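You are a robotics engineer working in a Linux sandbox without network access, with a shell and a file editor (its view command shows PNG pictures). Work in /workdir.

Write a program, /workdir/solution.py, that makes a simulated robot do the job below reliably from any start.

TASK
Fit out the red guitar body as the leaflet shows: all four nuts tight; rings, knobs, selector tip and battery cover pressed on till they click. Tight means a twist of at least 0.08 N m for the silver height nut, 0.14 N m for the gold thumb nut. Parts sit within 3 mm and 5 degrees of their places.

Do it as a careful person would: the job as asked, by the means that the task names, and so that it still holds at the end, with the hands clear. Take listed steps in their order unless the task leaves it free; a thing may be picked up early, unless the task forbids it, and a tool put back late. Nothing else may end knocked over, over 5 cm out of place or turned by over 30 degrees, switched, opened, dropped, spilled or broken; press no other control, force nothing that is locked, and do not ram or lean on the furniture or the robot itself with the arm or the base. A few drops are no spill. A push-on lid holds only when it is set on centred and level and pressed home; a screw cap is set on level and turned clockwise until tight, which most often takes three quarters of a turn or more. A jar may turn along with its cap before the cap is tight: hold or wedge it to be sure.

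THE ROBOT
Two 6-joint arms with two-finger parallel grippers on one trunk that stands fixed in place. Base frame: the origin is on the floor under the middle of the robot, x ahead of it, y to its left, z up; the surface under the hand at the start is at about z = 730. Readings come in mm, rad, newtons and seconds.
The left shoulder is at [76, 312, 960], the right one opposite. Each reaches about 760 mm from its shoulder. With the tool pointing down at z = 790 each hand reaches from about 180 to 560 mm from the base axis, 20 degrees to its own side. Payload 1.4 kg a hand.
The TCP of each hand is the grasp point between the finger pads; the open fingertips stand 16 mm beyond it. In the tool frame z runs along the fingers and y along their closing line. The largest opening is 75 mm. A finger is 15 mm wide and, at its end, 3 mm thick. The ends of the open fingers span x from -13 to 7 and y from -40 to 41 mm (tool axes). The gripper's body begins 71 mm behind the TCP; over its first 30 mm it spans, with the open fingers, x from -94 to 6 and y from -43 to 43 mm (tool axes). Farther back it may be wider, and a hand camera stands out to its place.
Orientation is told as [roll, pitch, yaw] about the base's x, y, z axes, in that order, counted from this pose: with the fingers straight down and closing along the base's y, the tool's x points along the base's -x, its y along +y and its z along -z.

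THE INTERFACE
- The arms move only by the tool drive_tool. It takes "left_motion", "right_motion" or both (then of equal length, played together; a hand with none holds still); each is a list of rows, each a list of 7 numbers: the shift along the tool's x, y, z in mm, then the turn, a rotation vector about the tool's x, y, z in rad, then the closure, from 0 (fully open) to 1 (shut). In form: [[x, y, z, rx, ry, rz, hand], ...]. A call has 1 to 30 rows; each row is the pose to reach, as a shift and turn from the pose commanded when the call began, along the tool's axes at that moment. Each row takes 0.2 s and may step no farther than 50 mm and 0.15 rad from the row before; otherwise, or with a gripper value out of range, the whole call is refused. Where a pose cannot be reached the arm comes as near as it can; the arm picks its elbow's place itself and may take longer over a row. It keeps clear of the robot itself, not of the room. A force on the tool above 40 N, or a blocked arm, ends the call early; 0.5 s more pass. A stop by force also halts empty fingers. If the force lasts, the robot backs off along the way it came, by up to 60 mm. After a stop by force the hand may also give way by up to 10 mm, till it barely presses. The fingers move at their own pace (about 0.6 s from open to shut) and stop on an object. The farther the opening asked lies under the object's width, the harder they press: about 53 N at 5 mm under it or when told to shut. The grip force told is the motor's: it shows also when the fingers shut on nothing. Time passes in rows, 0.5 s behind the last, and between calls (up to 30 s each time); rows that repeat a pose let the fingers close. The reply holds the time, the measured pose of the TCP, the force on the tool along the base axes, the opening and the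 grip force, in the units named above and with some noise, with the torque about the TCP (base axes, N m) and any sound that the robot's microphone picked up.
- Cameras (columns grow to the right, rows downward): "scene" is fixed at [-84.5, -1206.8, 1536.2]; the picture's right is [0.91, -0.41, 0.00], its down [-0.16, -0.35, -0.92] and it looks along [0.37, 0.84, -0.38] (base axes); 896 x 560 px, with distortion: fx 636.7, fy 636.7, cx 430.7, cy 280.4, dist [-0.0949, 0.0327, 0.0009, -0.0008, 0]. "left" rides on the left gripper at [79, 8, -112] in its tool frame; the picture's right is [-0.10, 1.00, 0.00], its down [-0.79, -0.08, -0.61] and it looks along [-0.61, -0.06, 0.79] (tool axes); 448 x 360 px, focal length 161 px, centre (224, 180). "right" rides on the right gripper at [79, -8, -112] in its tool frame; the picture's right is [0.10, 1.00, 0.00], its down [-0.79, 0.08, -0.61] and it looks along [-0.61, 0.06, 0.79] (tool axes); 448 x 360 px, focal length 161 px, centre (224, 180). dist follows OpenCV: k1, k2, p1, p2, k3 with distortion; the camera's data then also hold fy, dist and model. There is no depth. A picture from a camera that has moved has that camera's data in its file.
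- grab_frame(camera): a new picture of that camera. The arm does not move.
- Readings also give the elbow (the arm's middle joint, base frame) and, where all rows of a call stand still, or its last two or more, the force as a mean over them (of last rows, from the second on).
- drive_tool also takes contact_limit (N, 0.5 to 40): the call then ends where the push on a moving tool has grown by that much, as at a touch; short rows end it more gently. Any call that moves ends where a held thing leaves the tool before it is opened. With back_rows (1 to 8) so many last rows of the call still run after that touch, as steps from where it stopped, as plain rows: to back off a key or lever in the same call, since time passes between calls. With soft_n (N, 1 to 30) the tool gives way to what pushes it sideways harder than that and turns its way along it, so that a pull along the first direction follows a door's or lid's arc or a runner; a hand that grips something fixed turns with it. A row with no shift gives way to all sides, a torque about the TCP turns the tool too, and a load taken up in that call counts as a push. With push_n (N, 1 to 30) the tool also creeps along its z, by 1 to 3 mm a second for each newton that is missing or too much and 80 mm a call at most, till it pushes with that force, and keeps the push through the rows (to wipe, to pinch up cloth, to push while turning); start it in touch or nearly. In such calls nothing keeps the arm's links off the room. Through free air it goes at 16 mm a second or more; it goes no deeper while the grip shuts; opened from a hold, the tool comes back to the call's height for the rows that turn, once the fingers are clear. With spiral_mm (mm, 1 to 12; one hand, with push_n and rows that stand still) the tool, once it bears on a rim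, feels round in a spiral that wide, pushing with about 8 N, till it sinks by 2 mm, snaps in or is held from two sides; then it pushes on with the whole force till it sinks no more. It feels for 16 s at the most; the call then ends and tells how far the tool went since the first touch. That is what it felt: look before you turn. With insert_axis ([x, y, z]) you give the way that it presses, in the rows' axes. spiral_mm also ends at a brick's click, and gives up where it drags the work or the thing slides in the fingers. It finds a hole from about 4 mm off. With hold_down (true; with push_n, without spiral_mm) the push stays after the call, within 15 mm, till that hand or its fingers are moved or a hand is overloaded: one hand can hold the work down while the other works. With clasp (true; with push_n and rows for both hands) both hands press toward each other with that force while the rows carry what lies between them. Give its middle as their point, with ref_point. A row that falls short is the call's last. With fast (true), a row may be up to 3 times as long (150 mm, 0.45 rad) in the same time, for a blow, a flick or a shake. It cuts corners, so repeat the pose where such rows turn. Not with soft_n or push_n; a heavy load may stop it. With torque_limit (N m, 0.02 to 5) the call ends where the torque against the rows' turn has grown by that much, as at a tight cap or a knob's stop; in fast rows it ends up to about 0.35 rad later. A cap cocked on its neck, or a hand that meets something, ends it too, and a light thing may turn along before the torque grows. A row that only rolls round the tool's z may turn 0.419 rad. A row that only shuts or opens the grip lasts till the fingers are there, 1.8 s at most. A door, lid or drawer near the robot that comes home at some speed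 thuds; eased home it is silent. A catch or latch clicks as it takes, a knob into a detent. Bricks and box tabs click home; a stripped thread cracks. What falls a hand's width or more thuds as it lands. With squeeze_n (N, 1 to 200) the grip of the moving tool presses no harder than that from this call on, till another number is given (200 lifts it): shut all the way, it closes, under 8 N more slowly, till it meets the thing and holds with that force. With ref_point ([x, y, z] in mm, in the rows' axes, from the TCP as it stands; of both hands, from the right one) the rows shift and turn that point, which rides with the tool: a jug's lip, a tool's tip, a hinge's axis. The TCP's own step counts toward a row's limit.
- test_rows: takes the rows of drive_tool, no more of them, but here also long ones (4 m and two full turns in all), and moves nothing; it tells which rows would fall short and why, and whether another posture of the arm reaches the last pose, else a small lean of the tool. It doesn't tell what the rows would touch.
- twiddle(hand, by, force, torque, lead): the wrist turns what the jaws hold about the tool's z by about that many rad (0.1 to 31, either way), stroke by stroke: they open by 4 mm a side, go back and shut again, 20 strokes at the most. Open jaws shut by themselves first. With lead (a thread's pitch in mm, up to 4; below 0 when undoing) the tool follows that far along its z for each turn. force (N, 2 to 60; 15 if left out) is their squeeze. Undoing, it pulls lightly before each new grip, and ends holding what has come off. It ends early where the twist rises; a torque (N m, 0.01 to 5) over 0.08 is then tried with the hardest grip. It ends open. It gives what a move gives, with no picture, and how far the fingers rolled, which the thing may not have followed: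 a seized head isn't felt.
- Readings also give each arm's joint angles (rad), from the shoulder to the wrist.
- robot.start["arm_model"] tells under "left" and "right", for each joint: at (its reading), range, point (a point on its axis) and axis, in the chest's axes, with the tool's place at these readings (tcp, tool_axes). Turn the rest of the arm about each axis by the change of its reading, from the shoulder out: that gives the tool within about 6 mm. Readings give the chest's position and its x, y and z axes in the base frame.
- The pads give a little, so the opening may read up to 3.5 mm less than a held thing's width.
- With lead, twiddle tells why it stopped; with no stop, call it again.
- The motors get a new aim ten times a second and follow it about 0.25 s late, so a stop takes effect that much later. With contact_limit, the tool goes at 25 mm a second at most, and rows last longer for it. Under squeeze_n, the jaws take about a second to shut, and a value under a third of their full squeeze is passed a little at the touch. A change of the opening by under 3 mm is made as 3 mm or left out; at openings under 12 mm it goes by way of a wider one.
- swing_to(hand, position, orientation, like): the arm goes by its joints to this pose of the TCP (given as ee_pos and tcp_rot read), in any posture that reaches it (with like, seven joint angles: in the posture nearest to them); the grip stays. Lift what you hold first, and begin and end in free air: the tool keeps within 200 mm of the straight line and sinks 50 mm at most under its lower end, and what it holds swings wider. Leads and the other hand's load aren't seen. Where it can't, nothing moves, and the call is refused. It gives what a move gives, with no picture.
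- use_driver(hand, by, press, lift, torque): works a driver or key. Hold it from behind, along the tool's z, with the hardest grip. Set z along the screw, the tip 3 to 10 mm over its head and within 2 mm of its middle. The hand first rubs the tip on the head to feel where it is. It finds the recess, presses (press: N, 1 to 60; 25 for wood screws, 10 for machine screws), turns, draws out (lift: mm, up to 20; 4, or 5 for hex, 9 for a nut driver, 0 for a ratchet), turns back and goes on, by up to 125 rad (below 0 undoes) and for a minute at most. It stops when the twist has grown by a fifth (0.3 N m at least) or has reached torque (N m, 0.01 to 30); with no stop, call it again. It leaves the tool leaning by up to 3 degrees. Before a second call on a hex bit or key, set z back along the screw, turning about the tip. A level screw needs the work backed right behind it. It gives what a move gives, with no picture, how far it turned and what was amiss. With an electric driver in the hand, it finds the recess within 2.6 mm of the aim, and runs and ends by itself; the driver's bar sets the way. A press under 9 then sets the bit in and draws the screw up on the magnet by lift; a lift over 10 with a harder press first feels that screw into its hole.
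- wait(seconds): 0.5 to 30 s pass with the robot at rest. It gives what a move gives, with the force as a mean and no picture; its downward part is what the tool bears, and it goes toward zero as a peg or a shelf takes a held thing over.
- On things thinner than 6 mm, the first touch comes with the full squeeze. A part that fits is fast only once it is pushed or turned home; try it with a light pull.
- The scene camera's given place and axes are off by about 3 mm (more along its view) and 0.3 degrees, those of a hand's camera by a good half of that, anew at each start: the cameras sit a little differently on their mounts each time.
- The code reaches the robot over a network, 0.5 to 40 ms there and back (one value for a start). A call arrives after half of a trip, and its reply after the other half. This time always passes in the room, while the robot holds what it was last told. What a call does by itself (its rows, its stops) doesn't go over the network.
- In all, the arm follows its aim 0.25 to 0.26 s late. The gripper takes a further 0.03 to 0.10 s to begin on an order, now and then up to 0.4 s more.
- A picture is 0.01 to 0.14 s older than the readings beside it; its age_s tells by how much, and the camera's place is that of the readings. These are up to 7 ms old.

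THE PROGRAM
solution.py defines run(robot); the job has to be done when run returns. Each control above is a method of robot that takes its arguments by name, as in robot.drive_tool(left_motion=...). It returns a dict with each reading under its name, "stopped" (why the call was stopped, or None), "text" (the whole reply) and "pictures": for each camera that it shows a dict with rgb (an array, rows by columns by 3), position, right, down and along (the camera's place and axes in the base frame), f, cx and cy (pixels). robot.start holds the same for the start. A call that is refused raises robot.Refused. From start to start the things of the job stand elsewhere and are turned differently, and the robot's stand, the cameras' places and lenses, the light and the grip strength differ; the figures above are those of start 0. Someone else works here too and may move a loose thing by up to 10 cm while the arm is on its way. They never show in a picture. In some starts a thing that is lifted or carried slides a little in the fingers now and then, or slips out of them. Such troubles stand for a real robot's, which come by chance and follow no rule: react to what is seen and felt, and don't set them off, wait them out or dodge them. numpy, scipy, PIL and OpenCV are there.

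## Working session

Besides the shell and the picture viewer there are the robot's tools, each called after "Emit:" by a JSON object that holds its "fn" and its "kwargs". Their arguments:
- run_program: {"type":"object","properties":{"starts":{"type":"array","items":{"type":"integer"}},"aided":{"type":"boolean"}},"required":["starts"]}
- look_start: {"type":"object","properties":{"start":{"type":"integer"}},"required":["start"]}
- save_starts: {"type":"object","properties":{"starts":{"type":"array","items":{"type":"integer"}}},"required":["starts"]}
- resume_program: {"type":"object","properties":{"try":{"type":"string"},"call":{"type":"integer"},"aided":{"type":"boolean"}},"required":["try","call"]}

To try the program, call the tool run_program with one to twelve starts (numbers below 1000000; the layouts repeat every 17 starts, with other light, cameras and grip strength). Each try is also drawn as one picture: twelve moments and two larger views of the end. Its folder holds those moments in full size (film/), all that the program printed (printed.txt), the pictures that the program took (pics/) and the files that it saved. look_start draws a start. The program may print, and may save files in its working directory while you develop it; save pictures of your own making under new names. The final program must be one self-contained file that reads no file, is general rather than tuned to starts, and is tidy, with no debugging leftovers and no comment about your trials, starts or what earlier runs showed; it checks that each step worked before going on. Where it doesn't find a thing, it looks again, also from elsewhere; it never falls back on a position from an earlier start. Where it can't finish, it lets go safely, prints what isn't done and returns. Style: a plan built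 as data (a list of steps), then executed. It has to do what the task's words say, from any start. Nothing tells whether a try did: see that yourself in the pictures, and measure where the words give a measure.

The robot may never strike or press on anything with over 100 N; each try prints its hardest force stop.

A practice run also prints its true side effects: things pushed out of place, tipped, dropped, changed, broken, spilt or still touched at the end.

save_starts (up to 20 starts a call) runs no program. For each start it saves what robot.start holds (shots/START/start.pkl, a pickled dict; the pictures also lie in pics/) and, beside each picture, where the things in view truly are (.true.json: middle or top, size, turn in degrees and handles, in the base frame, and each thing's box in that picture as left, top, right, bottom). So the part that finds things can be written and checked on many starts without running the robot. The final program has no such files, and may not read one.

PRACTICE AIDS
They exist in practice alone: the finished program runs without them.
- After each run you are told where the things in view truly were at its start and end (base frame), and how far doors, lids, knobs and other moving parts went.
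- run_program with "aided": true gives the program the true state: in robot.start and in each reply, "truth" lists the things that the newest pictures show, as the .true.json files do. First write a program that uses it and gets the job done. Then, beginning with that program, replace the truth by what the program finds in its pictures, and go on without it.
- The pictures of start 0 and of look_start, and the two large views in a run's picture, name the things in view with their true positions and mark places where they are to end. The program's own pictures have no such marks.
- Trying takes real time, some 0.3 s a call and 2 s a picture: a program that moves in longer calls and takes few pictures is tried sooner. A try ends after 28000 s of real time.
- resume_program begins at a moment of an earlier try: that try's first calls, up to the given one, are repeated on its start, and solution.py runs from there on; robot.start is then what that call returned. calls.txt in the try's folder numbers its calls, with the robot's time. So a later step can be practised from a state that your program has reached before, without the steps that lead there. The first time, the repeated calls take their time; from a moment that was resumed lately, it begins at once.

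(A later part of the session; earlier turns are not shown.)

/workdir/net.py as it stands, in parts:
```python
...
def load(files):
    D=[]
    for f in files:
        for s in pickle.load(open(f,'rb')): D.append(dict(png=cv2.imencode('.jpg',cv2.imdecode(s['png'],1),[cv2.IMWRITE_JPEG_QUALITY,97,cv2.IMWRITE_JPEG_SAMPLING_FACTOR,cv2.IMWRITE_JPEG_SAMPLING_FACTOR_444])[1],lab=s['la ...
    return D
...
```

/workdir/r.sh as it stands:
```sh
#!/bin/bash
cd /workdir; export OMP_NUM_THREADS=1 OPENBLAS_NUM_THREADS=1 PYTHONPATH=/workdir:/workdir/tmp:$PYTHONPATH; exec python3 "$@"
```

```bash
cd /workdir && cat dev/25_kinds.py; sed -n 1,160p dev/20_shapes.py
```

```text
# ---------------------------------------------------------------- the parts and the ways to hold them

FULL_OPENING = 75.0
ROUND = 24  # so many turns about its axis stand for all those of a round part
PAD = np.array([[7, 16], [-7, 16], [-22, -10], [7, -10]], float)  # a finger's inner face (x, z)
LEANS = 48  # steps of the fingers' direction about the closing line
SIGHTS = unit(np.array([rot(2.4 * i * Z) @ [np.sqrt(1 - z * z), 0, z] for i, z in enumerate(np.linspace(-1, 1, 200))]))


def hand_points():
    """Points on the hand, how each moves with the opening and with the camera's side, and which are the fingertips'."""
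    finger = [(x, y, 16, 1) for x in (-7.5, -2.5, 2.5, 7) for y in (0, 2.5)]
    finger += [(x, y, z, 1) for back, outer, z in ((-10.5, 3.4, 11), (-13.5, 4, 6), (-17, 4.6, 0), (-22, 5.2, -7))
               for x in (back, 7) for y in (0, outer)]
    finger += [(x, y, z, 0) for back, outer, z in ((-36, 10, -21), (-50, 15, -35), (-92, 20, -50), (-92, 25, -64))
               for x, y in ((back, 0), (back, outer / 2), (back / 2, outer * 0.7), (8, 0), (8, outer))]
    points = [(x, side * y, z, side / 2, 0, tip) for x, y, z, tip in finger for side in (-1, 1)]
    body = [(x, -66) for x in (-94, -70, -45, -20, 8)] + [(-94, -101), (8, -101)]
    points += [(x, y, z, 0, 0, 0) for x, z in body for y in np.linspace(-44, 44, 6)]
    camera = ((58, -108), (72, -98), (88, -104), (100, -120))
    points += [(x, y, z, 0, 1, 0) for x, z in camera for y in (-15, 0, 15)]
    points += [(-44 + x, y, z, 0, 0, 0) for z in (-150, -230) for x, y in circle(36, n=6)]
    points = np.array(points, float)
    return points[:, :3], points[:, 3:4] * Y, points[:, 4:5] * Y, points[:, 5].astype(int)


HAND, HAND_OPENS, HAND_CAMERA, HAND_TIP = hand_points()


def hand_at(width, camera_y=0.0):
    return HAND + HAND_CAMERA * camera_y + HAND_OPENS * np.asarray(width, float)[..., None, None]


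@dataclass(eq=False)
class Pinch:
    """Two opposite sides of a part: the middle between them, the closing line, the width,
    and half of the line along which the pads should touch."""
    centre: tuple
    axis: np.ndarray
    width: float
    line: np.ndarray
    cost: float = 0.0
    final: bool = True  # whether the part can be fitted in this hold


@dataclass(eq=False)
class Kind:
    name: str
    shape: Shape
    pinches: list
    turns: int = 2  # how many turns about its z leave it the same
    two_sided: bool = False  # the same upside down
    topple: float = 0.0  # the slant (rad) from which it is sure to fall upright
    lies: tuple = (Z,)  # which of its axes may point up where it is found
    rests: tuple = (Z,)  # and which when it is set down
    count: int = 1

    def __post_init__(self):
        self.corners = self.shape.corners()
        self.skin, self.facing = self.shape.skin(300)
        self.area = np.maximum(self.facing @ unit(np.ones(3)), 0).sum()
        self.round = self.turns == ROUND
        self.radius = np.linalg.norm(self.corners[:, :2], axis=1).max()
        self.girth = self.corners[:, :2].max(0).min()
        self.bottom, self.top = self.corners[:, 2].min(), self.corners[:, 2].max()
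        alike = [rot(2 * np.pi * i / self.turns * Z) for i in range(self.turns)]
        self.alike = np.array([frame(R=R) for R in alike + [R @ rot(np.pi * Y) for R in alike if self.two_sided]])

    def edge_sights(self):
        """For each way to look at the part, which of its edge samples it does not hide itself."""
        e = self.shape.edges
        return np.array([~self.shape.blocks(e[:, :3] + 0.7 * (e[:, 6:9] + e[:, 9:12]), 170 * way) for way in SIGHTS])

    def edge_length(self):
        return np.mean([self.shape.seen_from(170 * way)[:, 13].sum() for way in SIGHTS[::10]])

    def nearest(self, pose, other):
        """Of the poses that leave the part lying as it does, the one nearest to the other."""
        best = min(pose @ self.alike, key=lambda T: apart(T, other))
        return frame(pose[:3, 3], turn_onto(other[:3, 2], best[:3, 2]) @ other[:3, :3]) if self.round else best

    def pad_spots(self, pinch, R):
        """Where on the pads a pinch may lie, the best place for each height, with the length that they touch."""
        spots = np.array([[x, 0, z] for x in np.arange(-8, 14.0) for z in np.arange(0, 25.0)])
        across = cross(pinch.axis, unit(pinch.line))
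        touch = np.linspace(-1, 1, 15)[:, None] * pinch.line + np.array([-2, 0, 2])[:, None, None] * across
        edges = np.roll(PAD, -1, 0) - PAD
        inward = unit(np.c_[-edges[:, 1], edges[:, 0]])
        on_pad = (touch @ R + spots[:, None, None])[..., ::2] @ inward.T - (PAD * inward).sum(1)
        lengths = np.clip(on_pad.min(-1) + 0.5, 0, 1).mean(-1) * 2 * np.linalg.norm(pinch.line)
        held = np.minimum(0.7 * lengths.min(1) + 0.3 * lengths.mean(1), 12) - 0.03 * np.abs(spots[:, 0] - 1)
        best = set()
        for up in self.lies:
            either_way = self.two_sided or self.round and not up[2]
            if abs(up @ pinch.axis) < 0.5 and abs(up @ R[:, 2]) > 0.3 and (either_way or up @ R[:, 2] < 0):
                levels = (spots @ (up @ R) / max(1, self.top / 5)).round()
                best |= {np.where(levels == level, held, 0).argmax() for level in np.unique(levels[held > 2.5])}
        return [(spots[i], held[i]) for i in sorted(best)]

    def grasps(self):
        """The tool's poses in the part's frame, and for each its pinch, its lean and its cost."""
        poses, rows = [], []
        for (i, pinch), lean in itertools.product(enumerate(self.pinches), range(LEANS)):
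            along = rot(2 * np.pi * lean / LEANS * pinch.axis) @ (-Z if abs(pinch.axis[2]) < 0.5 else X)
            R = np.c_[cross(pinch.axis, along), pinch.axis, along]
            for spot, held in self.pad_spots(pinch, R):
                T = frame(pinch.centre - R @ spot, R)
                if self.shape.gap(apply(T, hand_at(pinch.width + 2) + np.arange(-3, 3)[:, None, None] * Z)).min() > 0:
                    poses.append(T)
                    rows.append((i, lean, pinch.cost + 8 / held, pinch.width, pinch.final))
        pinch, lean, cost, width, final = np.array(rows).T
        return SimpleNamespace(poses=np.array(poses), pinch=pinch.astype(int), lean=lean.astype(int),
                               cost=cost, width=width, final=final > 0)

    def toppled(self):
        """For each slant, and each grasp of the part held so aslant, the like grasp of the upright part."""
        g, steps, found = self.grasps, round(self.topple * LEANS / (2 * np.pi)), {}
        for step, j in itertools.product(range(-steps, steps + 1), range(len(g.cost))):
            R = rot(2 * np.pi * step / LEANS * g.poses[j, :3, 1])
            place = resting(self, R, self.bottom * Z) @ g.poses[j, :, 3]
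            like = (g.pinch == g.pinch[j]) & (g.lean == (g.lean[j] + step) % LEANS)
            far = np.where(like, np.abs(g.poses[:, 2, 3] - place[2]), np.inf)
            found.setdefault(step, []).append(far.argmin() if like.any() else j)
        return found


def resting(kind, R, spot):
    """The pose in which a part that is turned so stands on a spot."""
    return frame(spot - (kind.corners @ R.T)[:, 2].min() * Z, R)


def wall_pinches(centre, axis, width, reach):
    along = cross(Z, axis)
    return [Pinch(centre * axis + s * along, side * axis, width, 4 * Z, 1, final=False)
            for s in (-reach, 0, reach) for side in (-1, 1)]


SIDES = (Z, X, -X)
PICKUP_PINCHES = [Pinch((0, 0, 3), X, 38, 10 * Z), Pinch((0, 0, 0), Y, 70, 12 * Z, 3),
                  Pinch((0, 0, 0), Z, 26, 12 * X, 1, final=False)]
TAILPIECE = Kind("tailpiece", bar_shape(18, 102, 6.5, 41, 3.8),
                 [Pinch((0, y, 0), X, 18, 6.5 * Z, abs(y) / 15, final=abs(y) < 30) for y in (0, -22, 22, -44, 44)]
                 + [Pinch((0, 0, 0), Z, 13, 9 * X, 1, final=False)], lies=SIDES + (-Z,), rests=SIDES)
HEIGHT_NUT = Kind("height nut", nut_shape(9.9, 4, 2.7),
                  [Pinch((0, 0, 0), Y, 20, 4 * Z), Pinch((0, 0, 0), Z, 8, 8 * X, 1, final=False)],
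                  ROUND, True, 0.55, lies=(Z, X), rests=(Z, X), count=2)
BRIDGE = Kind("bridge", bar_shape(14, 92, 5, 37, 3.3),
              [Pinch((0, y, 0), X, 14, 5 * Z, abs(y) / 15, final=abs(y) < 30) for y in (0, -20, 20, -40, 40)]
              + [Pinch((0, 0, 0), Z, 10, 7 * X, 1, final=False)], lies=SIDES + (-Z,), rests=SIDES)
THUMB_NUT = Kind("thumb nut", nut_shape(10.4, 6, 3.3),
                 [Pinch((0, 0, 0), Y, 21, 6 * Z), Pinch((0, 0, 0), Z, 12, 8 * X, 1, final=False)],
                 ROUND, True, 0.55, lies=(Z, X), rests=(Z, X), count=2)
SILVER_PICKUP, BLACK_PICKUP = (Kind(colour + " pickup", pickup_shape(), PICKUP_PINCHES, topple=0.4,
                                    lies=SIDES + (-Z,), rests=SIDES) for colour in ("silver", "black"))
RING = Kind("ring", ring_shape(),
            [Pinch((0, 0, 0), X, 52, 4 * Z), *wall_pinches(41, Y, 10, 9), *wall_pinches(22.9, X, 6.2, 24)], count=2)
BATTERY = Kind("battery", battery_shape(),
               [Pinch((0, 0, 0), Y, 26, 8.5 * Z), Pinch((0, 0, 0), X, 48, 8.5 * Z, 1),
                Pinch((0, 0, 0), Z, 17, 12 * Y, 1, final=False)], topple=0.4, lies=(Z, Y, -Y, -Z), rests=(Z, Y, -Y))
SELECTOR = Kind("selector", selector_shape(),
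                [Pinch((0, 0, 0.4), Y, 15, 4.1 * Z), Pinch((0, 0, 12), Y, 3.6, 7 * Z, 2.5),
                 Pinch((0, 0, -4.4), Y, 32, 4 * Z, 3, final=False)], ROUND, lies=(Z, np.array([0.897, 0, 0.442])))
PLATE = Kind("control plate", plate_shape(),
             [Pinch((x, 0, -0.3), Y, 30, 8 * X, abs(x) / 15, final=not x) for x in (0, -SHAFT_X, SHAFT_X)]
             + [Pinch((SHAFT_X, 0, 9), rot(turn * Z) @ X, 5.4, 5 * Z, 2, final=False) for turn in np.arange(8) * np.pi / 4],
             lies=(Z, Y, -Y), topple=0.3)
COVER = Kind("battery cover", cover_shape(),
             [Pinch((0, 0, 4), Y, 11.2, 5 * Z), Pinch((0, 0, 4), X, 33, 5 * Z, 0.5)], topple=0.4)
TIP = Kind("selector tip", tip_shape(), [Pinch((0, 0, -1.5), Y, 12, 7.5 * Z)], ROUND, topple=0.27,
           lies=(Z, X), rests=(Z, X))
KNOB = Kind("knob", knob_shape(), [Pinch((0, 0, -1), Y, 21, 7 * Z), Pinch((0, 0, 0), Z, 17, 8 * X, 1, final=False)],
            ROUND, topple=0.4, lies=(Z, X, -Z), rests=(Z, X), count=2)
KINDS = [TAILPIECE, HEIGHT_NUT, BRIDGE, THUMB_NUT, SILVER_PICKUP, BLACK_PICKUP, RING, BATTERY, SELECTOR, PLATE,
         COVER, TIP, KNOB]


@dataclass(eq=False)
class Part:
    kind: Kind
    pose: np.ndarray
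    seen_at: float = np.inf  # from how far its pose was found
    fitted: bool = False
    seat: np.ndarray = None  # where a fitted part would be without any play
    turned: float = 0.0  # how far a nut has been turned on its post
    clicked: bool = False

    @property
    def place(self):
        return self.pose[:3, 3]

    @property
    def upright(self):
        return (abs(self.pose[2, 2]) if self.kind.two_sided else self.pose[2, 2]) > 0.9995

# ---------------------------------------------------------------- the things of the job (mm)

TABLE_Z, BOARD_Z, BODY_Z = 730.0, 742.0, 778.0
SHAFT_X = 27.6


def pickup_shape():
    side = rectangle(37.3, 69.1, corner=2)
    shape = Shape().solid((side, -11), (side, 11.6), (rectangle(35.3, 67.1, corner=1), 12.6))
    shape.prism(rectangle(34, 66), -13, -11, weight=0).mark(rectangle(36.3, 68.1), 12.7, weight=0.5)
    for x in (-9, 9):
        for y in (np.arange(6) - 2.5) * 10.2:
            shape.mark(circle(2.5, x, y, 6), 13.6, weight=0.6)
    return shape


def bar_shape(width, length, half, y, bore):
    shape = Shape().prism(rectangle(width, length), -half, half)
    return shape.mark(circle(bore, 0, y, 10), half).mark(circle(bore, 0, -y, 10), half).rounded(0.15)


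def plate_shape():
    shape = Shape().prism(rectangle(92, 30, corner=9), -2, 1.3)
    for x in (-SHAFT_X, SHAFT_X):
        shape.lathe((8.5, -16.5), (10, -15), (10, -2), x=x, weight=0.5).lathe((5.3, 1.3), (5.3, 3), x=x, weight=0)
        shape.lathe((2.7, 1.3), (2.7, 13.6), (1, 16.5), x=x, weight=1.5)
    return shape.rounded(-0.1)


def selector_shape():
    shape = Shape(2).lathe((8.6, -21), (8.6, -5), weight=0.6).lathe((16, -5), (16, -3.7))
    return shape.lathe((7.5, -3.7), (7.5, 4.5)).lathe((1.8, 4.5), (1.8, 18.5), (0.7, 20.5), weight=1.5)


def battery_shape():
    shape = Shape().prism(rectangle(44.8, 25.4, -1.5), -8.5, 8.5)
    return shape.prism(rectangle(3, 18, 22.4), -3, 3, weight=0).rounded(0.35)


def ring_shape():
    outer, inner = rectangle(52, 92), rectangle(39.6, 72.1)
    shape = Shape()
    shape.edges = Shape().prism(outer, -4, 4).mark(inner, 4).mark(inner, -4).rounded(0.25).edges
    for i in range(4):
        shape.prism(np.array([outer[i - 1], outer[i], inner[i], inner[i - 1]]), -4, 4, weight=0)
    return shape


def nut_shape(r, half, bore):
    shape = Shape(2).lathe((r, -half), (r, half))
    return shape.mark(circle(bore, n=10), half).mark(circle(bore, n=10), -half, -1).rounded(0.15)


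def knob_shape():
    shape = Shape(2).lathe((10.6, -7.9), (10, 5.3), (8.6, 8.4)).lathe((10, -8.5), (10, -7.9), weight=0)
    return shape.mark(circle(8.5), 8.5, weight=1.5).mark(circle(3.2, n=10), -8.5, -1, weight=0.3)


def tip_shape():
    dome = [(5.9 * np.cos(t), 5 + 4.6 * np.sin(t)) for t in (0, 0.45, 0.9, 1.35)]
    return Shape(1.5).lathe((6, -9.5), *dome).mark(circle(2.1, n=10), -9.5, -1)


def cover_shape():
    shape = Shape().prism(rectangle(66, 58, corner=2.7), -4, -0.9)
    return shape.prism(rectangle(33, 11.2), -0.9, 9, weight=0.4).prism(rectangle(56, 48), -9, -4, weight=0).rounded(0.3)


def finger_shape(side):
    """One finger about the TCP, with its inner face at y = 0, and the outline that the camera sees."""
    def section(front, back, outer, outer_back):
        return np.array([[front, 0], [front, outer], [back, outer_back], [back, 0]]) * [1, side]
    waist = (section(7, -22, 5.2, 3), -7)
    shape = Shape(2).solid((section(7, -5, 2, 2), 15.5), waist, weight=0)
    shape.solid(waist, (section(8, -80, 26, 12), -64), weight=0)
    facing = unit(np.array([0.6, 0, -0.8]))
    for nodes in ([[8.1, 0.7, 13.7], [6.8, 4.2, 3.5], [6.8, 5.2, -7.5], [7.7, 20.4, -47.5]],
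                  [[-3.7, -0.4, 13.7], [-17, -0.4, -1.5], [-49.5, 1.9, -37.5]]):
        nodes = np.array(nodes) * [1, side, 1]
        for a, b in zip(nodes, nodes[1:]):
            shape.line(a, b, facing, facing)
    return shape


FINGERS = {side: finger_shape(side) for side in (-1, 1)}
PALM = Shape().prism(rectangle(104, 96, -42), -101, -60, weight=0).lathe((34, -240), (34, -101), x=-44, weight=0)


def hand_pieces(width):
    return [(FINGERS[side], frame([0, side * width / 2, 0])) for side in (-1, 1)] + [(PALM, np.eye(4))]


# The guitar body's frame lies in its top face, with x toward the neck.
OUTLINE = np.array([
    (-170, 0), (-167, 35), (-160, 66), (-144, 97), (-119, 118), (-91, 126), (-56, 124), (-35, 114), (-10, 97),
    (10, 90), (30, 88), (50, 93), (81, 104), (116, 108), (147, 102), (167, 90), (172, 77), (162, 60), (131, 50),
    (111, 35), (106, 19), (106, -22), (94, -48), (107, -73), (107, -94), (93, -106), (71, -109), (40, -100),
    (15, -90), (-5, -87), (-30, -92), (-56, -106), (-81, -123), (-111, -126), (-137, -117), (-154, -97),
    (-165, -63), (-169, -30)], float)
BOARD, TABLE = rectangle(850, 330, 3.2, -20.1), rectangle(1400, 470, 0, 15)
LEAFLET_X, LEAFLET_Y, LEAFLET_SLOPE = 240, 198, 3.0  # the room that the leaflet takes as it leans behind the board
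TAIL_X, TAIL_Y, TAIL_TOP = -126.5, 41.0, 25.0
BRIDGE_X, BRIDGE_Y, BRIDGE_TOP = -79.3, 37.0, 21.0
PICKUP_X = (-28.5, 47.6)
PLATE_AT, BATTERY_AT, SELECTOR_AT = (-94.0, -83.1), (-88.5, 88.0), (65.7, -78.2)


def pocket_shapes():
    """Each pocket's rim, and the hollow under it."""
    def pocket(rim, depth, *hollows):
        hollow = Shape()
        for outline in hollows or [rim]:
            hollow.prism(outline, -depth, 1, weight=0)
        return Shape(3).mark(rim, 0, rim=True), hollow
    corner = np.array([[49.5, 27.4], [21.2, 27.4], [21.2, 48]]) / 2
    half = np.vstack([corner, corner[::-1] * [-1, 1]])
    return {"silver pickup": pocket(rectangle(38.9, 70.9, PICKUP_X[0]), 14),
            "black pickup": pocket(rectangle(38.9, 70.9, PICKUP_X[1]), 14),
            "plate": pocket(rectangle(79.2, 21.7, *PLATE_AT), 17),
            "battery": pocket(np.vstack([half, -half]) + BATTERY_AT, 22.5,
                              rectangle(49.5, 27.4, *BATTERY_AT), rectangle(21.2, 48, *BATTERY_AT)),
            "selector": pocket(circle(9.5, *SELECTOR_AT, 16), 18)}


class Body(Shape):
    """The guitar body, which hides what lies behind it or in it, except through its pockets."""

    def __init__(self):
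        super().__init__()
        x, y = OUTLINE.T
        for part in (x <= -30, (x >= -35) & (x <= 50), (x >= 30) & (y > 0), (x >= 40) & (x <= 107) & (y < 95)):
            self.prism(OUTLINE[part], BOARD_Z - BODY_Z, -0.5, weight=0)

    def blocks(self, points, eye):
        hidden = super().blocks(points, eye)
        under = points[hidden]
        crossing = under + (eye - under) * (-under[:, 2:] / (eye[2] - under[:, 2:]))
        hidden[hidden] = np.min([hollow.gap(crossing) for hollow in HOLLOWS], 0) > 0
        return hidden


def posts_shape():
    shape = Shape(2)
    for x, y, top in ((TAIL_X, TAIL_Y, TAIL_TOP), (BRIDGE_X, BRIDGE_Y, BRIDGE_TOP)):
        for side in (-1, 1):
            shape.lathe((2.2, 0), (2.2, top - 1.5), (1, top), x=x, y=side * y)
    return shape


POCKETS = {name: rim for name, (rim, _) in pocket_shapes().items()}
HOLLOWS = [hollow for _, hollow in pocket_shapes().values()]
BODY, POSTS = Body(), posts_shape()
BODY_PLAY = spread([1.5, 1.5, 0.05], [1e-4, 1e-4, 0.008])  # how far the body shifts between its pegs
BOARD_EDGE = Shape(10).mark(BOARD, BOARD_Z - BODY_Z, weight=0.7)
LEAFLET = Shape().solid((rectangle(2 * LEAFLET_X, 100, 0, LEAFLET_Y + 50), TABLE_Z - BODY_Z),
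                        (rectangle(2 * LEAFLET_X, 10, 0, LEAFLET_Y + 95), 280), weight=0)
FIXTURES = [(BODY, np.eye(4)), (LEAFLET, np.eye(4))]
```

```bash
cd /workdir && cat > tmp/x9.py <<'E'
import pickle,numpy as np
np.set_printoptions(precision=1,suppress=True,linewidth=200)
D=pickle.load(open('tmp/x8.pkl','rb'))
for run,R in D.items():
    print(run)
    S=[r for r in R if r[0]==12]
    for r in S[:44]:
        print(r[7],'L' if r[6] else ' ','err',r[1][1:5]*1e3,'move',r[2][1:5]*1e3,'trim',r[3][1:5]*1e3,'fr',r[4][1:5]*1e3,'miss',r[5][:3])
E
./r.sh tmp/x9.py | cut -c1-190 | head -75
```

```text
025_start92
103   err [ 7.2 -8.6 -0.5  0.7] move [ 44.1  37.8 -74.9  11.2] trim [0. 0. 0. 0.] fr [33.4 15.6 15.8 13.5] miss [ 0.3  1.  -1.5]
106   err [ 2.8  0.3  1.9 -1.4] move [-33.5   2.4  33.3   1.9] trim [-3.6  4.3  0.2 -0.4] fr [33.4 15.6 15.8 13.4] miss [ 0.  -1.3 -2.3]
107   err [-3.1 -1.   2.4  1.3] move [-2.8 -0.3 -1.9  1.4] trim [-5.   4.2 -0.7  0.3] fr [33.4 15.6 15.8 13.5] miss [0.2 0.1 1.8]
115 L err [  0.3 -10.9   8.5   5.5] move [-39.3  87.5 -92.6 -28.4] trim [-3.4  4.7 -1.9 -0.3] fr [32.2 15.5 15.1 15.7] miss [-0.9  1.3  2.4]
117 L err [  5.6 -12.5   3.6   0.1] move [ 16.9 -12.3   2.2  -4.6] trim [-3.6 10.1 -6.2 -3.1] fr [32.4 15.5 15.1 15.8] miss [1.5 1.1 0.5]
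118 L err [13.4 -8.7  7.3 -0.7] move [-5.6 12.5 -3.6 -0.1] trim [-6.4 10.9 -7.9 -3.1] fr [32.4 15.5 15.1 15.8] miss [-3.1 -0.2 -5.8]
119 L err [-1.7  1.2 -8.   1.6] move [-13.4   8.7  -7.3   0.7] trim [-13.1  10.8 -10.5  -2.7] fr [32.4 15.5 15.2 15.7] miss [1.9 0.7 0.8]
120 L err [-17.8  11.8  -3.2  -2.9] move [ 1.7 -1.2  8.  -1.6] trim [-12.3  10.2  -6.6  -3.5] fr [32.2 15.5 15.2 15.8] miss [-0.8 -0.2  6.5]
125 L err [ 0.  10.1 -7.4  0.9] move [ 20.1 -28.8  10.1  14.8] trim [-3.3  4.3 -5.  -2.1] fr [32.4 15.5 15.1 15.7] miss [-1.9 -0.6 -3.1]
126 L err [-3.9  9.4 -4.7 -3.6] move [ -0.  -10.1   7.4  -0.9] trim [-3.4 -0.7 -1.3 -2.6] fr [32.4 15.5 15.1 15.7] miss [ 1.4 -1.9 -0.6]
127 L err [-5.8  2.9 -1.9  2.1] move [ 3.9 -9.4  4.7  3.6] trim [-1.4 -5.4  1.1 -0.8] fr [32.4 15.5 15.1 15.7] miss [0.2 0.2 2.3]
128 L err [-5.3  8.4 -1.1  2. ] move [ 5.8 -2.9  1.9 -2.1] trim [ 1.5 -6.9  2.  -1.8] fr [32.4 15.5 15.1 15.7] miss [ 0.1 -1.8  0.1]
139   err [  2.8 -11.4   1.4  -5.1] move [ 33.6  63.3 -90.6  19.9] trim [  4.2 -10.9   2.6  -2.8] fr [32.6 15.5 15.  15.7] miss [1.  1.9 1.8]
140   err [-8.5 15.9 -7.  -4.5] move [-2.8 11.4 -1.4  5.1] trim [ 2.7 -5.2  1.9 -0.3] fr [32.5 15.4 15.  15.7] miss [ 0.2 -2.  -0. ]
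141   err [  9.1 -24.8   9.7   1.6] move [  8.5 -15.9   7.    4.5] trim [  7.  -10.8   5.4   2. ] fr [32.6 15.5 15.  15.7] miss [2.1 2.7 2.3]
142   err [ 7.  -8.2  5.  -0.2] move [-9.1 24.8 -9.7 -1.6] trim [2.5 1.6 0.6 1.2] fr [32.6 15.4 15.  15.7] miss [-0.6  0.3 -1.8]
145   err [ -7.5  18.6 -11.8  -0.7] move [ -5.8 -37.8  46.6   5.3] trim [-1.1  5.7 -1.9  1.3] fr [32.5 15.4 15.  15.7] miss [-0.1 -1.7 -1. ]
148   err [ 11.9 -16.5   0.3  -1.9] move [-27.    3.7  28.2  -1. ] trim [ 2.7 -3.6  4.   1.6] fr [32.6 15.4 15.  15.7] miss [ 0.3  2.7 -1.6]
149   err [  2.8 -12.7  10.4  -0.9] move [-11.9  16.5  -0.3   1.9] trim [-3.2  4.6  3.8  2.5] fr [32.6 15.4 15.  15.7] miss [-0.7  1.   1.6]
161   err [-3.  -1.   8.   3.4] move [ 16.5  33.8 -77.6  13.9] trim [-4.7 10.8 -1.4  3. ] fr [31.  15.  16.  14.8] miss [ 0.6 -1.5  1. ]
164   err [-11.9  20.4  -8.9   1. ] move [-15.1 -29.9  41.2  -2.5] trim [-3.2 10.5 -5.4  1.3] fr [30.9 15.  16.1 14.8] miss [-1.1 -2.7  0.7]
165   err [ 6.  -5.9  2.2  1.5] move [ 11.9 -20.4   8.9  -1. ] trim [ 2.8  0.3 -1.   0.8] fr [31.1 15.  16.1 14.8] miss [ 1.2 -0.2 -1.7]
173   err [ 3.6  1.  -4.7 -1.4] move [11.2  0.5 -6.1  7.6] trim [-0.2  3.2 -2.1  0.1] fr [31.1 15.  16.1 14.8] miss [-0.5  0.2 -2. ]
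182   err [-1.2 -6.2  6.7 -0.6] move [  9.5  11.5 -22.3   4.1] trim [-2.   2.8  0.2  0.8] fr [31.1 15.1 16.1 14.8] miss [-0.7  0.8  2. ]
192   err [-0.4  3.2 -0.8  1.4] move [ 6.7 -2.4 -1.9  5. ] trim [-1.4  5.9 -3.1  1.1] fr [31.  15.  16.1 14.8] miss [-0.1 -1.  -0.9]
201   err [-8.9  9.8 -6.  -2.3] move [  5.5   9.  -12.3   4. ] trim [-1.2  4.3 -2.7  0.4] fr [31.  15.  16.1 14.8] miss [-1.7 -0.1  2.3]
202   err [-0.5  1.7  3.3  1.7] move [ 8.9 -9.8  6.   2.3] trim [ 3.3 -0.7  0.3  1.5] fr [31.  15.  16.  14.8] miss [-0.4 -1.3 -0.7]
210   err [-1.   0.6 -5.   2.6] move [ 4.4 10.3 -9.5  5.5] trim [ 3.6 -1.5 -1.4  0.6] fr [31.  15.  16.1 14.8] miss [1.1 0.4 1.1]
220   err [ 7.8 -2.2 -0.7 -4.2] move [ 6.6  0.3 -7.7  6.3] trim [ 4.1 -1.8  1.2 -0.6] fr [31.1 15.  16.  14.8] miss [-0.9 -0.1 -3.8]
221   err [-0.3  5.5 -6.5  0.6] move [-7.8  2.2  0.7  4.2] trim [ 0.2 -0.7  1.5  1.5] fr [31.  15.  16.1 14.8] miss [-0.7 -0.2 -1.1]
230   err [ -5.6 -12.   10.2  -0.4] move [  7.8  10.5 -18.    2.9] trim [ 0.3 -3.5  4.7  1.1] fr [31.1 15.1 16.1 14.8] miss [1.9 1.6 6.2]
231   err [-6.4 20.5 -9.2 -1.2] move [  5.6  12.  -10.2   0.4] trim [ 3.1  2.5 -0.4  1.4] fr [30.9 14.9 16.  14.8] miss [-2.3 -3.1 -2.5]
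232   err [-2.3  1.1  0.4 -0.9] move [  6.4 -20.5   9.2   1.2] trim [ 6.3 -7.8  4.2  1.9] fr [31.  15.  16.1 14.8] miss [-0.  -0.2  0.9]
240   err [ 6.6  0.5 -0.9 -1.1] move [ -2.5  20.8 -18.8   7.2] trim [ 7.5 -8.3  4.   2.4] fr [31.1 15.  16.  14.8] miss [-0.7 -0.9 -3.9]
241   err [ 7.2 -7.7  9.   2.2] move [-6.6 -0.5  0.9  1.1] trim [ 4.2 -8.6  4.5  3. ] fr [31.1 15.  16.  14.8] miss [ 0.4 -1.  -2.6]
252   err [ 1.4  5.5 -5.1  3.3] move [  6.6  13.5 -13.4  -1.7] trim [ 0.6 -4.7 -0.   1.9] fr [31.  15.  16.1 14.8] miss [-0.4 -1.1 -2.3]
260   err [-0.1 -1.4  4.  -0.6] move [  8.9  11.9 -15.8   0.2] trim [-0.1 -7.5  2.5  0.2] fr [31.1 15.  16.  14.8] miss [ 0.9 -1.  -0.2]
263   err [-5.3 -0.3  2.7 -0.1] move [-23.8   0.   31.5  -2.2] trim [-0.1 -6.8  0.5  0.5] fr [31.  15.  16.1 14.8] miss [-0.2  0.2  2.7]
271   err [ 3.7 -7.5  2.3  0.5] move [  7.5  10.7 -14.1   3.6] trim [ 2.6 -6.6 -0.8  0.6] fr [31.1 15.  16.1 14.8] miss [1.2 0.6 0.1]
274   err [ 3.5  2.8 -6.7 -2.8] move [-33.1   7.8  33.8   2.4] trim [ 0.7 -2.9 -2.   0.4] fr [31.1 15.  16.1 14.8] miss [-0.9  0.2 -2.4]
277   err [-5.7 -4.   5.3 -1.1] move [-25.2  -2.2  32.    4.2] trim [-1.  -4.3  1.4  1.7] fr [31.1 15.1 16.1 14.8] miss [-0.9  1.2  3.9]
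278   err [ 3.1 -2.6  0.9  2.6] move [ 5.7  4.  -5.3  1.1] trim [ 1.8 -2.3 -1.3  2.3] fr [31.1 15.  16.1 14.8] miss [-0.2  0.  -1.1]
287   err [  5.1 -12.1   4.1   1.8] move [ 8.   1.2 -3.4  2.6] trim [ 0.2 -1.  -1.7  1. ] fr [31.1 15.  16.1 14.8] miss [1.4 1.6 0.8]
288   err [  9.8 -17.8   1.7   2.1] move [-5.1 12.1 -4.1 -1.8] trim [-2.3  5.  -3.8  0.1] fr [31.2 15.1 16.1 14.8] miss [2.4 3.  0.4]
025_start94
97   err [-0.7 -0.7 -1.5 -1.7] move [ 72.9  34.1 -99.5   8. ] trim [0. 0. 0. 0.] fr [23.1 10.8 12.1 13.1] miss [0.7 0.3 0.1]
105 L err [ 1.5  6.2 -5.   1.1] move [ 49.8 -17.   -8.3 -21.5] trim [0.3 0.3 0.8 0.9] fr [31.9 14.3 12.1 13.1] miss [ 0.1 -0.8 -2.5]
107 L err [0.8 0.8 2.  1.6] move [-10.2  14.6 -22.7  25.6] trim [-0.4 -2.8  3.3  0.3] fr [31.8 14.4 12.  13.1] miss [-1.6 -0.4 -0.8]
108 L err [-4.2  7.9 -5.5  0.9] move [-0.8 -0.8 -2.  -1.6] trim [-0.8 -3.1  2.3 -0.5] fr [31.8 14.4 12.  13.1] miss [-0.6 -0.2 -0.2]
119   err [ 3.2 -5.3  2.2 -2.4] move [ -7.4  67.1 -88.8   8.7] trim [ 1.3 -7.1  5.  -0.9] fr [30.9 14.1 12.1 13.9] miss [ 0.4  0.2 -0.3]
130   err [ 1.2 -5.4  4.2  0.5] move [ 10.2  15.7 -28.4   4.6] trim [-0.4 -4.4  4.   0.3] fr [30.9 14.1 12.1 13.9] miss [0.8 0.1 0.6]
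141   err [-3.   1.9 -0.8  0.6] move [ 14.9   7.5 -15.9   6.1] trim [-0.9 -1.7  1.9  0. ] fr [30.8 14.1 12.1 13.9] miss [ 0.4 -0.1  0.8]
153   err [ 0.5 -6.1  4.4 -0.1] move [  8.1  17.7 -25.9   4.1] trim [ 0.6 -2.6  2.3 -0.3] fr [30.9 14.1 12.1 13.9] miss [0.4 0.5 1.2]
164   err [ 1.  -2.9  2.4 -1.2] move [  7.2  17.  -24.    4.2] trim [ 0.3  0.4  0.1 -0.3] fr [30.9 14.1 12.2 13.9] miss [ 0.2 -0.1  0.2]
175   err [-4.3  5.9 -4.5  1. ] move [  9.3  12.9 -19.5   2. ] trim [-0.2  1.8 -1.1  0.3] fr [30.8 14.1 12.1 13.9] miss [ 0.3 -0.2  0.4]
187   err [ 2.7 -1.3 -2.2 -1.1] move [ 12.6   2.6 -20.6   6.3] trim [ 2.  -1.1  1.1 -0.2] fr [30.9 14.  12.1 13.9] miss [-0.4  0.6 -1.1]
198   err [-4.5  2.5 -0.2  1. ] move [ 10.2  11.6 -22.2   4.1] trim [ 0.6 -0.4  2.2  0.4] fr [30.8 14.1 12.1 13.9] miss [ 1.  -0.4  1.4]
209   err [ 0.6 -6.1  6.9  0.8] move [  3.3  21.6 -28.7   4.3] trim [ 2.8 -1.7  2.3 -0.1] fr [30.9 14.1 12.1 13.9] miss [-0.4  0.1  1.2]
221   err [ 1.4  5.3 -6.8 -1.1] move [  8.4  10.2 -17.7   6. ] trim [ 2.5  1.4 -1.2 -0.5] fr [30.8 14.  12.1 13.9] miss [ 0.3 -0.4 -2. ]
232   err [ 7.2 -6.6  2.9 -1.3] move [ 12.8   5.7 -18.6   4. ] trim [ 1.9 -1.2  2.2  0.1] fr [30.9 14.  12.2 13.9] miss [ 0.3 -0.1 -1.9]
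243   err [ 0.5 -2.9  1.9  1. ] move [ 11.   15.4 -28.9   4.2] trim [-1.8  2.1  0.7  0.7] fr [30.9 14.  12.1 13.9] miss [ 0.2 -0.   0.3]
256   err [-0.2 -6.   4.7  0.8] move [ 10.3  13.9 -27.1   2.4] trim [-2.   3.5 -0.2  0.2] fr [30.9 14.  12.1 13.9] miss [0.  0.8 1.4]
272   err [-3.2  3.7 -1.  -1. ] move [ 61.4  30.4 -78.8  -4.9] trim [-1.9  6.5 -2.5 -0.2] fr [28.1 12.5 12.1 13. ] miss [-1.2 -0.5  0.4]
281 L err [ 2.5  0.2 -0.3 -1.3] move [ 54.    8.4 -28.1  22.9] trim [-0.4  4.6 -2.   0.3] fr [28.7 13.7 12.1 13.1] miss [-0.  -0.6 -1.2]
283 L err [-3.5  7.3 -1.6 -0.1] move [ 7.3 -8.1 -4.5 -9.5] trim [-1.6  4.6 -1.9  0.9] fr [28.7 13.6 12.1 13.1] miss [-0.6 -1.5 -0.3]
284 L err [-0.3  3.2 -0.8 -0.1] move [ 3.5 -7.3  1.6  0.1] trim [ 0.2  0.9 -1.1  1. ] fr [28.8 13.6 12.1 13.1] miss [-0.2 -1.  -0.7]
285 L err [ 1.1 -2.1  0.4 -0.8] move [ 0.3 -3.2  0.8  0.1] trim [ 0.3 -0.7 -0.6  1. ] fr [28.8 13.7 12.1 13.1] miss [ 0.4  0.2 -0.1]
296   err [-0.2  1.2 -4.4  2.8] move [ 23.   57.2 -93.7   2.9] trim [-0.2  0.3 -0.9  1.4] fr [27.6 13.1 12.1 13.1] miss [ 0.3  0.6 -0.4]
307   err [ 0.1 -4.4  2.9  1.7] move [ 14.1   9.8 -15.7  -2.2] trim [-0.1 -0.3  1.3  0. ] fr [27.6 13.1 12.1 13.1] miss [0.5 0.7 0.8]
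318   err [-2.9  5.9 -2.3  0.7] move [ 15.7   7.  -16.4  -3.1] trim [-0.2  1.9 -0.2 -0.8] fr [27.5 13.1 12.1 13.1] miss [-1.2 -1.  -0.3]
330   err [ 4.5 -5.1  1.7 -0.5] move [17.3  2.5 -8.  -2.3] trim [ 1.3 -1.   1.  -1.2] fr [27.6 13.1 12.1 13.1] miss [ 0.3  0.5 -0.7]
341   err [-1.5  2.4  2.  -0.6] move [18.1  2.5 -9.7 -2.2] trim [-0.9  1.6  0.2 -0.9] fr [27.5 13.1 12.1 13.1] miss [-0.6 -1.2 -0. ]
352   err [ 3.2 -8.   3.8 -0.5] move [ 16.6   7.  -11.   -5.3] trim [-0.2  0.3 -0.9 -0.6] fr [27.6 13.1 12.1 13.1] miss [1.  1.2 0.5]
364   err [-1.9  2.4 -2.2  0.5] move [17.6  2.5 -8.6 -6. ] trim [-1.8  4.4 -2.7 -0.4] fr [27.6 13.1 12.1 13.1] miss [-0.9  0.2  0.1]
```

```bash
cd /workdir && cat tmp/dyn.py; cat tmp/w8.py | head -40; python3 -c "
import pickle; print(pickle.load(open('tmp/dyn.pkl','rb')))"; cat rl.py | head -60
```

```text
"a small dynamic model of the arm's joints with friction, fitted to the logged calls"
from rl import *
from scipy.optimize import least_squares
K=np.array([80,80,80,10,10,10.])
def inertia(c,q):
    T,axes,points=c.links(q); M=np.zeros((6,6))
    for m,p,n in[(1.3,points[2],2),(1.0,points[3],3),(0.9,apply(T,[-44,0,-125]),6)]:
        J=(cross(axes,p-points)*(np.arange(6)<n)[:,None]).T/1e3; M+=m*J.T@J
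    return M
X0=dict(tau=.12,scale=1,D1=5,D2=5,D3=5,D4=1.5,I1=.05,I4=.01,a1=.45,a2=.2,a3=.3,a4=.1,a5=.1,a6=.1,b2=.18,b3=.18,b4=.15,b5=.2,e2=.025,e3=.06,e4=.06,st=1.0,vs=.01)
def simulate(P,paths,lens,q0,M,g,dt=.0125,trace=False):
    "paths (n,rows+1,6) padded; all relative"
    n=len(q0); Minv=np.linalg.inv(M*P['scale']+np.diag([P['I1']]*3+[P['I4']]*3)+dt*np.diag([P['D1'],P['D2'],P['D3']]+[P['D4']]*3)); Mi=M*P['scale']+np.diag([P['I1']]*3+[P['I4']]*3)
    Fc=np.array([P['a%d'%j] for j in range(1,7)])+np.array([0,P['b2'],P['b3'],P['b4'],P['b5'],0])*abs(g); sag=np.array([0,P['e2'],P['e3'],P['e4'],P['e4'],0])*g
    q=q0.copy(); v=np.zeros((n,6)); f=np.zeros((n,6)); c=paths[:,0].copy(); out=np.zeros((n,6)); end=np.round((lens*.2+.5)/dt).astype(int); dg=np.einsum('nii->ni',Minv); tr=[]
    for k in range(end.max()):
        if k%8==0:
            r=min((k//8+1)/2,paths.shape[1]-1); i=int(r); aim=paths[:,i] if r==i else (paths[:,i]+paths[:,i+1])/2
        c+=(aim-c)*(1-np.exp(-dt/P['tau']))
        lim=Fc*(1+(P['st']-1)*np.exp(-(v/P['vs'])**2))*dt
        u=np.einsum('nij,nj->ni',Minv,np.einsum('nij,nj->ni',Mi,v)+dt*(K*(c-q)+sag)+f)
        for _ in range(2):
            for j in range(6):
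                new=np.clip(f[:,j]-u[:,j]/dg[:,j],-lim[:,j],lim[:,j]); u+=Minv[:,:,j]*(new-f[:,j])[:,None]; f[:,j]=new
        v=u; q+=v*dt; m=end==k+1; out[m]=q[m]
        if trace: tr.append(q.copy())
    return (out,np.array(tr)) if trace else out
def pack(S):
    L=np.array([len(c['path'])-1 for c in S]); return np.array([np.vstack([c['path']]+[c['path'][-1:]]*(L.max()-l)) for c,l in zip(S,L)]),L,np.array([c['q0'] for c in S]),np.array([c['M'] for c in S]),np.array([c['g'] for c in S])
if __name__=='__main__':
    D=pickle.load(open('tmp/w8.pkl','rb')); d=readlog('runs/023_start64'); C={s:Chain(d['start'],s) for s in('left','right')}
    S=[c for c in D if not c['stop'] and 5<=len(c['path'])<=14 and abs(c['q1']-c['q0']).max()<.3 and (c['cl']<.9 or len(c['path'])>=11 and len(c['path'])!=13 and 'nut' not in c['step'])]
    print(len(S)); S=S[::len(S)//900]
    for c in S: c['M']=inertia(C[c['s']],c['q1'])
    A=pack(S); q1=np.array([c['q1'] for c in S]); J=np.array([c['J'] for c in S]); names=[k for k in X0 if k!='vs']
    def res(x):
        e=simulate({**X0,**dict(zip(names,np.exp(x)))},*A)-q1; return np.c_[np.einsum('nij,nj->ni',J,e),e*200]
    x=np.log([X0[k] for k in names]); e=res(x); print('start',1.48*np.median(abs(e),0),flush=True)
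    r=least_squares(lambda y:np.r_[res(y).ravel(),(y-x)*2],x,loss='soft_l1',diff_step=None,max_nfev=9,x_scale=1,jac=lambda y:np.array([(np.r_[res(y+h).ravel(),(y+h-x)*2]-b)/.04 for b in[np.r_[res(y).ravel(),(y-x)*2]] for h in np.eye(len(y))*.04]).T)
    e=res(r.x); P={**X0,**dict(zip(names,np.exp(r.x).round(3)))}; print({k:float(v) for k,v in P.items()}); print(1.48*np.median(abs(e),0)); pickle.dump(P,open('tmp/dyn.pkl','wb'))
    L=A[1]; lag=np.array([c['path'][-1] for c in S])-q1; m=L>=10; print('shakes',1.48*np.median(abs(e[m]),0),'plain',np.einsum('nij,nj->ni',J,lag-lag[m].mean(0))[m].std(0)); print('one-way',1.48*np.median(abs(e[~m]),0))
"all drive calls: commanded joint paths, start and end readings"
from rl import *
out=[]
for run in sys.argv[1:]:
    d=readlog('runs/'+run); C={s:Chain(d['start'],s) for s in('left','right')}; cmd={s:read_pose(d['start'],s) for s in C}; q={s:C[s].inverse(cmd[s]) for s in C}; step=''
    for e in d['log']:
        if e.get('tag')=='say' and not e['text'].startswith(' '): step=e['text'].split(' t ')[0]
        if e['call']=='swing_to': s=e['args']['hand']; cmd[s]=read_pose({s+'_ee_pos':e['args']['position'],s+'_tcp_rot':e['args']['orientation']},s); q[s]=C[s].inverse(read_pose(e['reply'],s))
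        if e['call']=='drive_tool':
            s='left' if 'left_motion' in e['args'] else 'right'; R=e['args'][s+'_motion']; r=e['reply']; c=C[s]
            path=c.inverse(np.array([cmd[s]]+[cmd[s]@frame(x[:3],rot(np.array(x[3:6]))) for x in R])); cmd[s]=cmd[s]@frame(R[-1][:3],rot(np.array(R[-1][3:6])))
            q1=c.inverse(read_pose(r,s)); out.append(dict(run=run,n=e['n'],s=s,path=path,q0=q[s],q1=q1,g=c.gravity(q1),J=c.jacobian(q1)[:3],stop=bool(r['stopped']),step=step,t=r['t'],F=r[s+'_ft_force'],M=r[s+'_wrist_torque'],w=r[s+'_width'],cl=R[-1][6])); q[s]=q1
pickle.dump(out,open('tmp/w8.pkl','wb')); print(len(out))
{'tau': np.float64(0.083), 'scale': np.float64(2.166), 'D1': np.float64(9.605), 'D2': np.float64(9.905), 'D3': np.float64(13.825), 'D4': np.float64(0.73), 'I1': np.float64(0.049), 'I4': np.float64(0.005), 'a1': np.float64(0.514), 'a2': np.float64(0.965), 'a3': np.float64(0.234), 'a4': np.float64(0.124), 'a5': np.float64(0.134), 'a6': np.float64(0.131), 'b2': np.float64(0.133), 'b3': np.float64(0.197), 'b4': np.float64(0.059), 'b5': np.float64(0.213), 'e2': np.float64(0.028), 'e3': np.float64(0.07), 'e4': np.float64(0.001), 'st': np.float64(0.799), 'vs': 0.01}
"read run logs"
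from lib import *
def readlog(path):
    f=open(path+'/log.pkl','rb'); D=pickle.load(f)
    if 'log' in D: return D
    D['log']=[]
    while True:
        try: e=pickle.load(f)
        except (EOFError,pickle.UnpicklingError): return D
        if e['call']=='geo': D['geo']=e['geo']; D.setdefault('geos',[]).append((len(D['log']),e['geo']))
        else: D['log'].append(e)
def picture(e):
    p=dict(next(iter(e['reply']['pictures'].values()))); p['rgb']=cv2.imdecode(p['rgb'],1); return p
def geos(d):
    G={}
    for side,old in d['geo'].items():
        g=Geometry(d['start'],side); g.__dict__.update(old); G[side]=g
    return G
def pose_at(G,e,side): return G[side].tool(G[side].chain.inverse(read_pose(e['reply'],side)))
```

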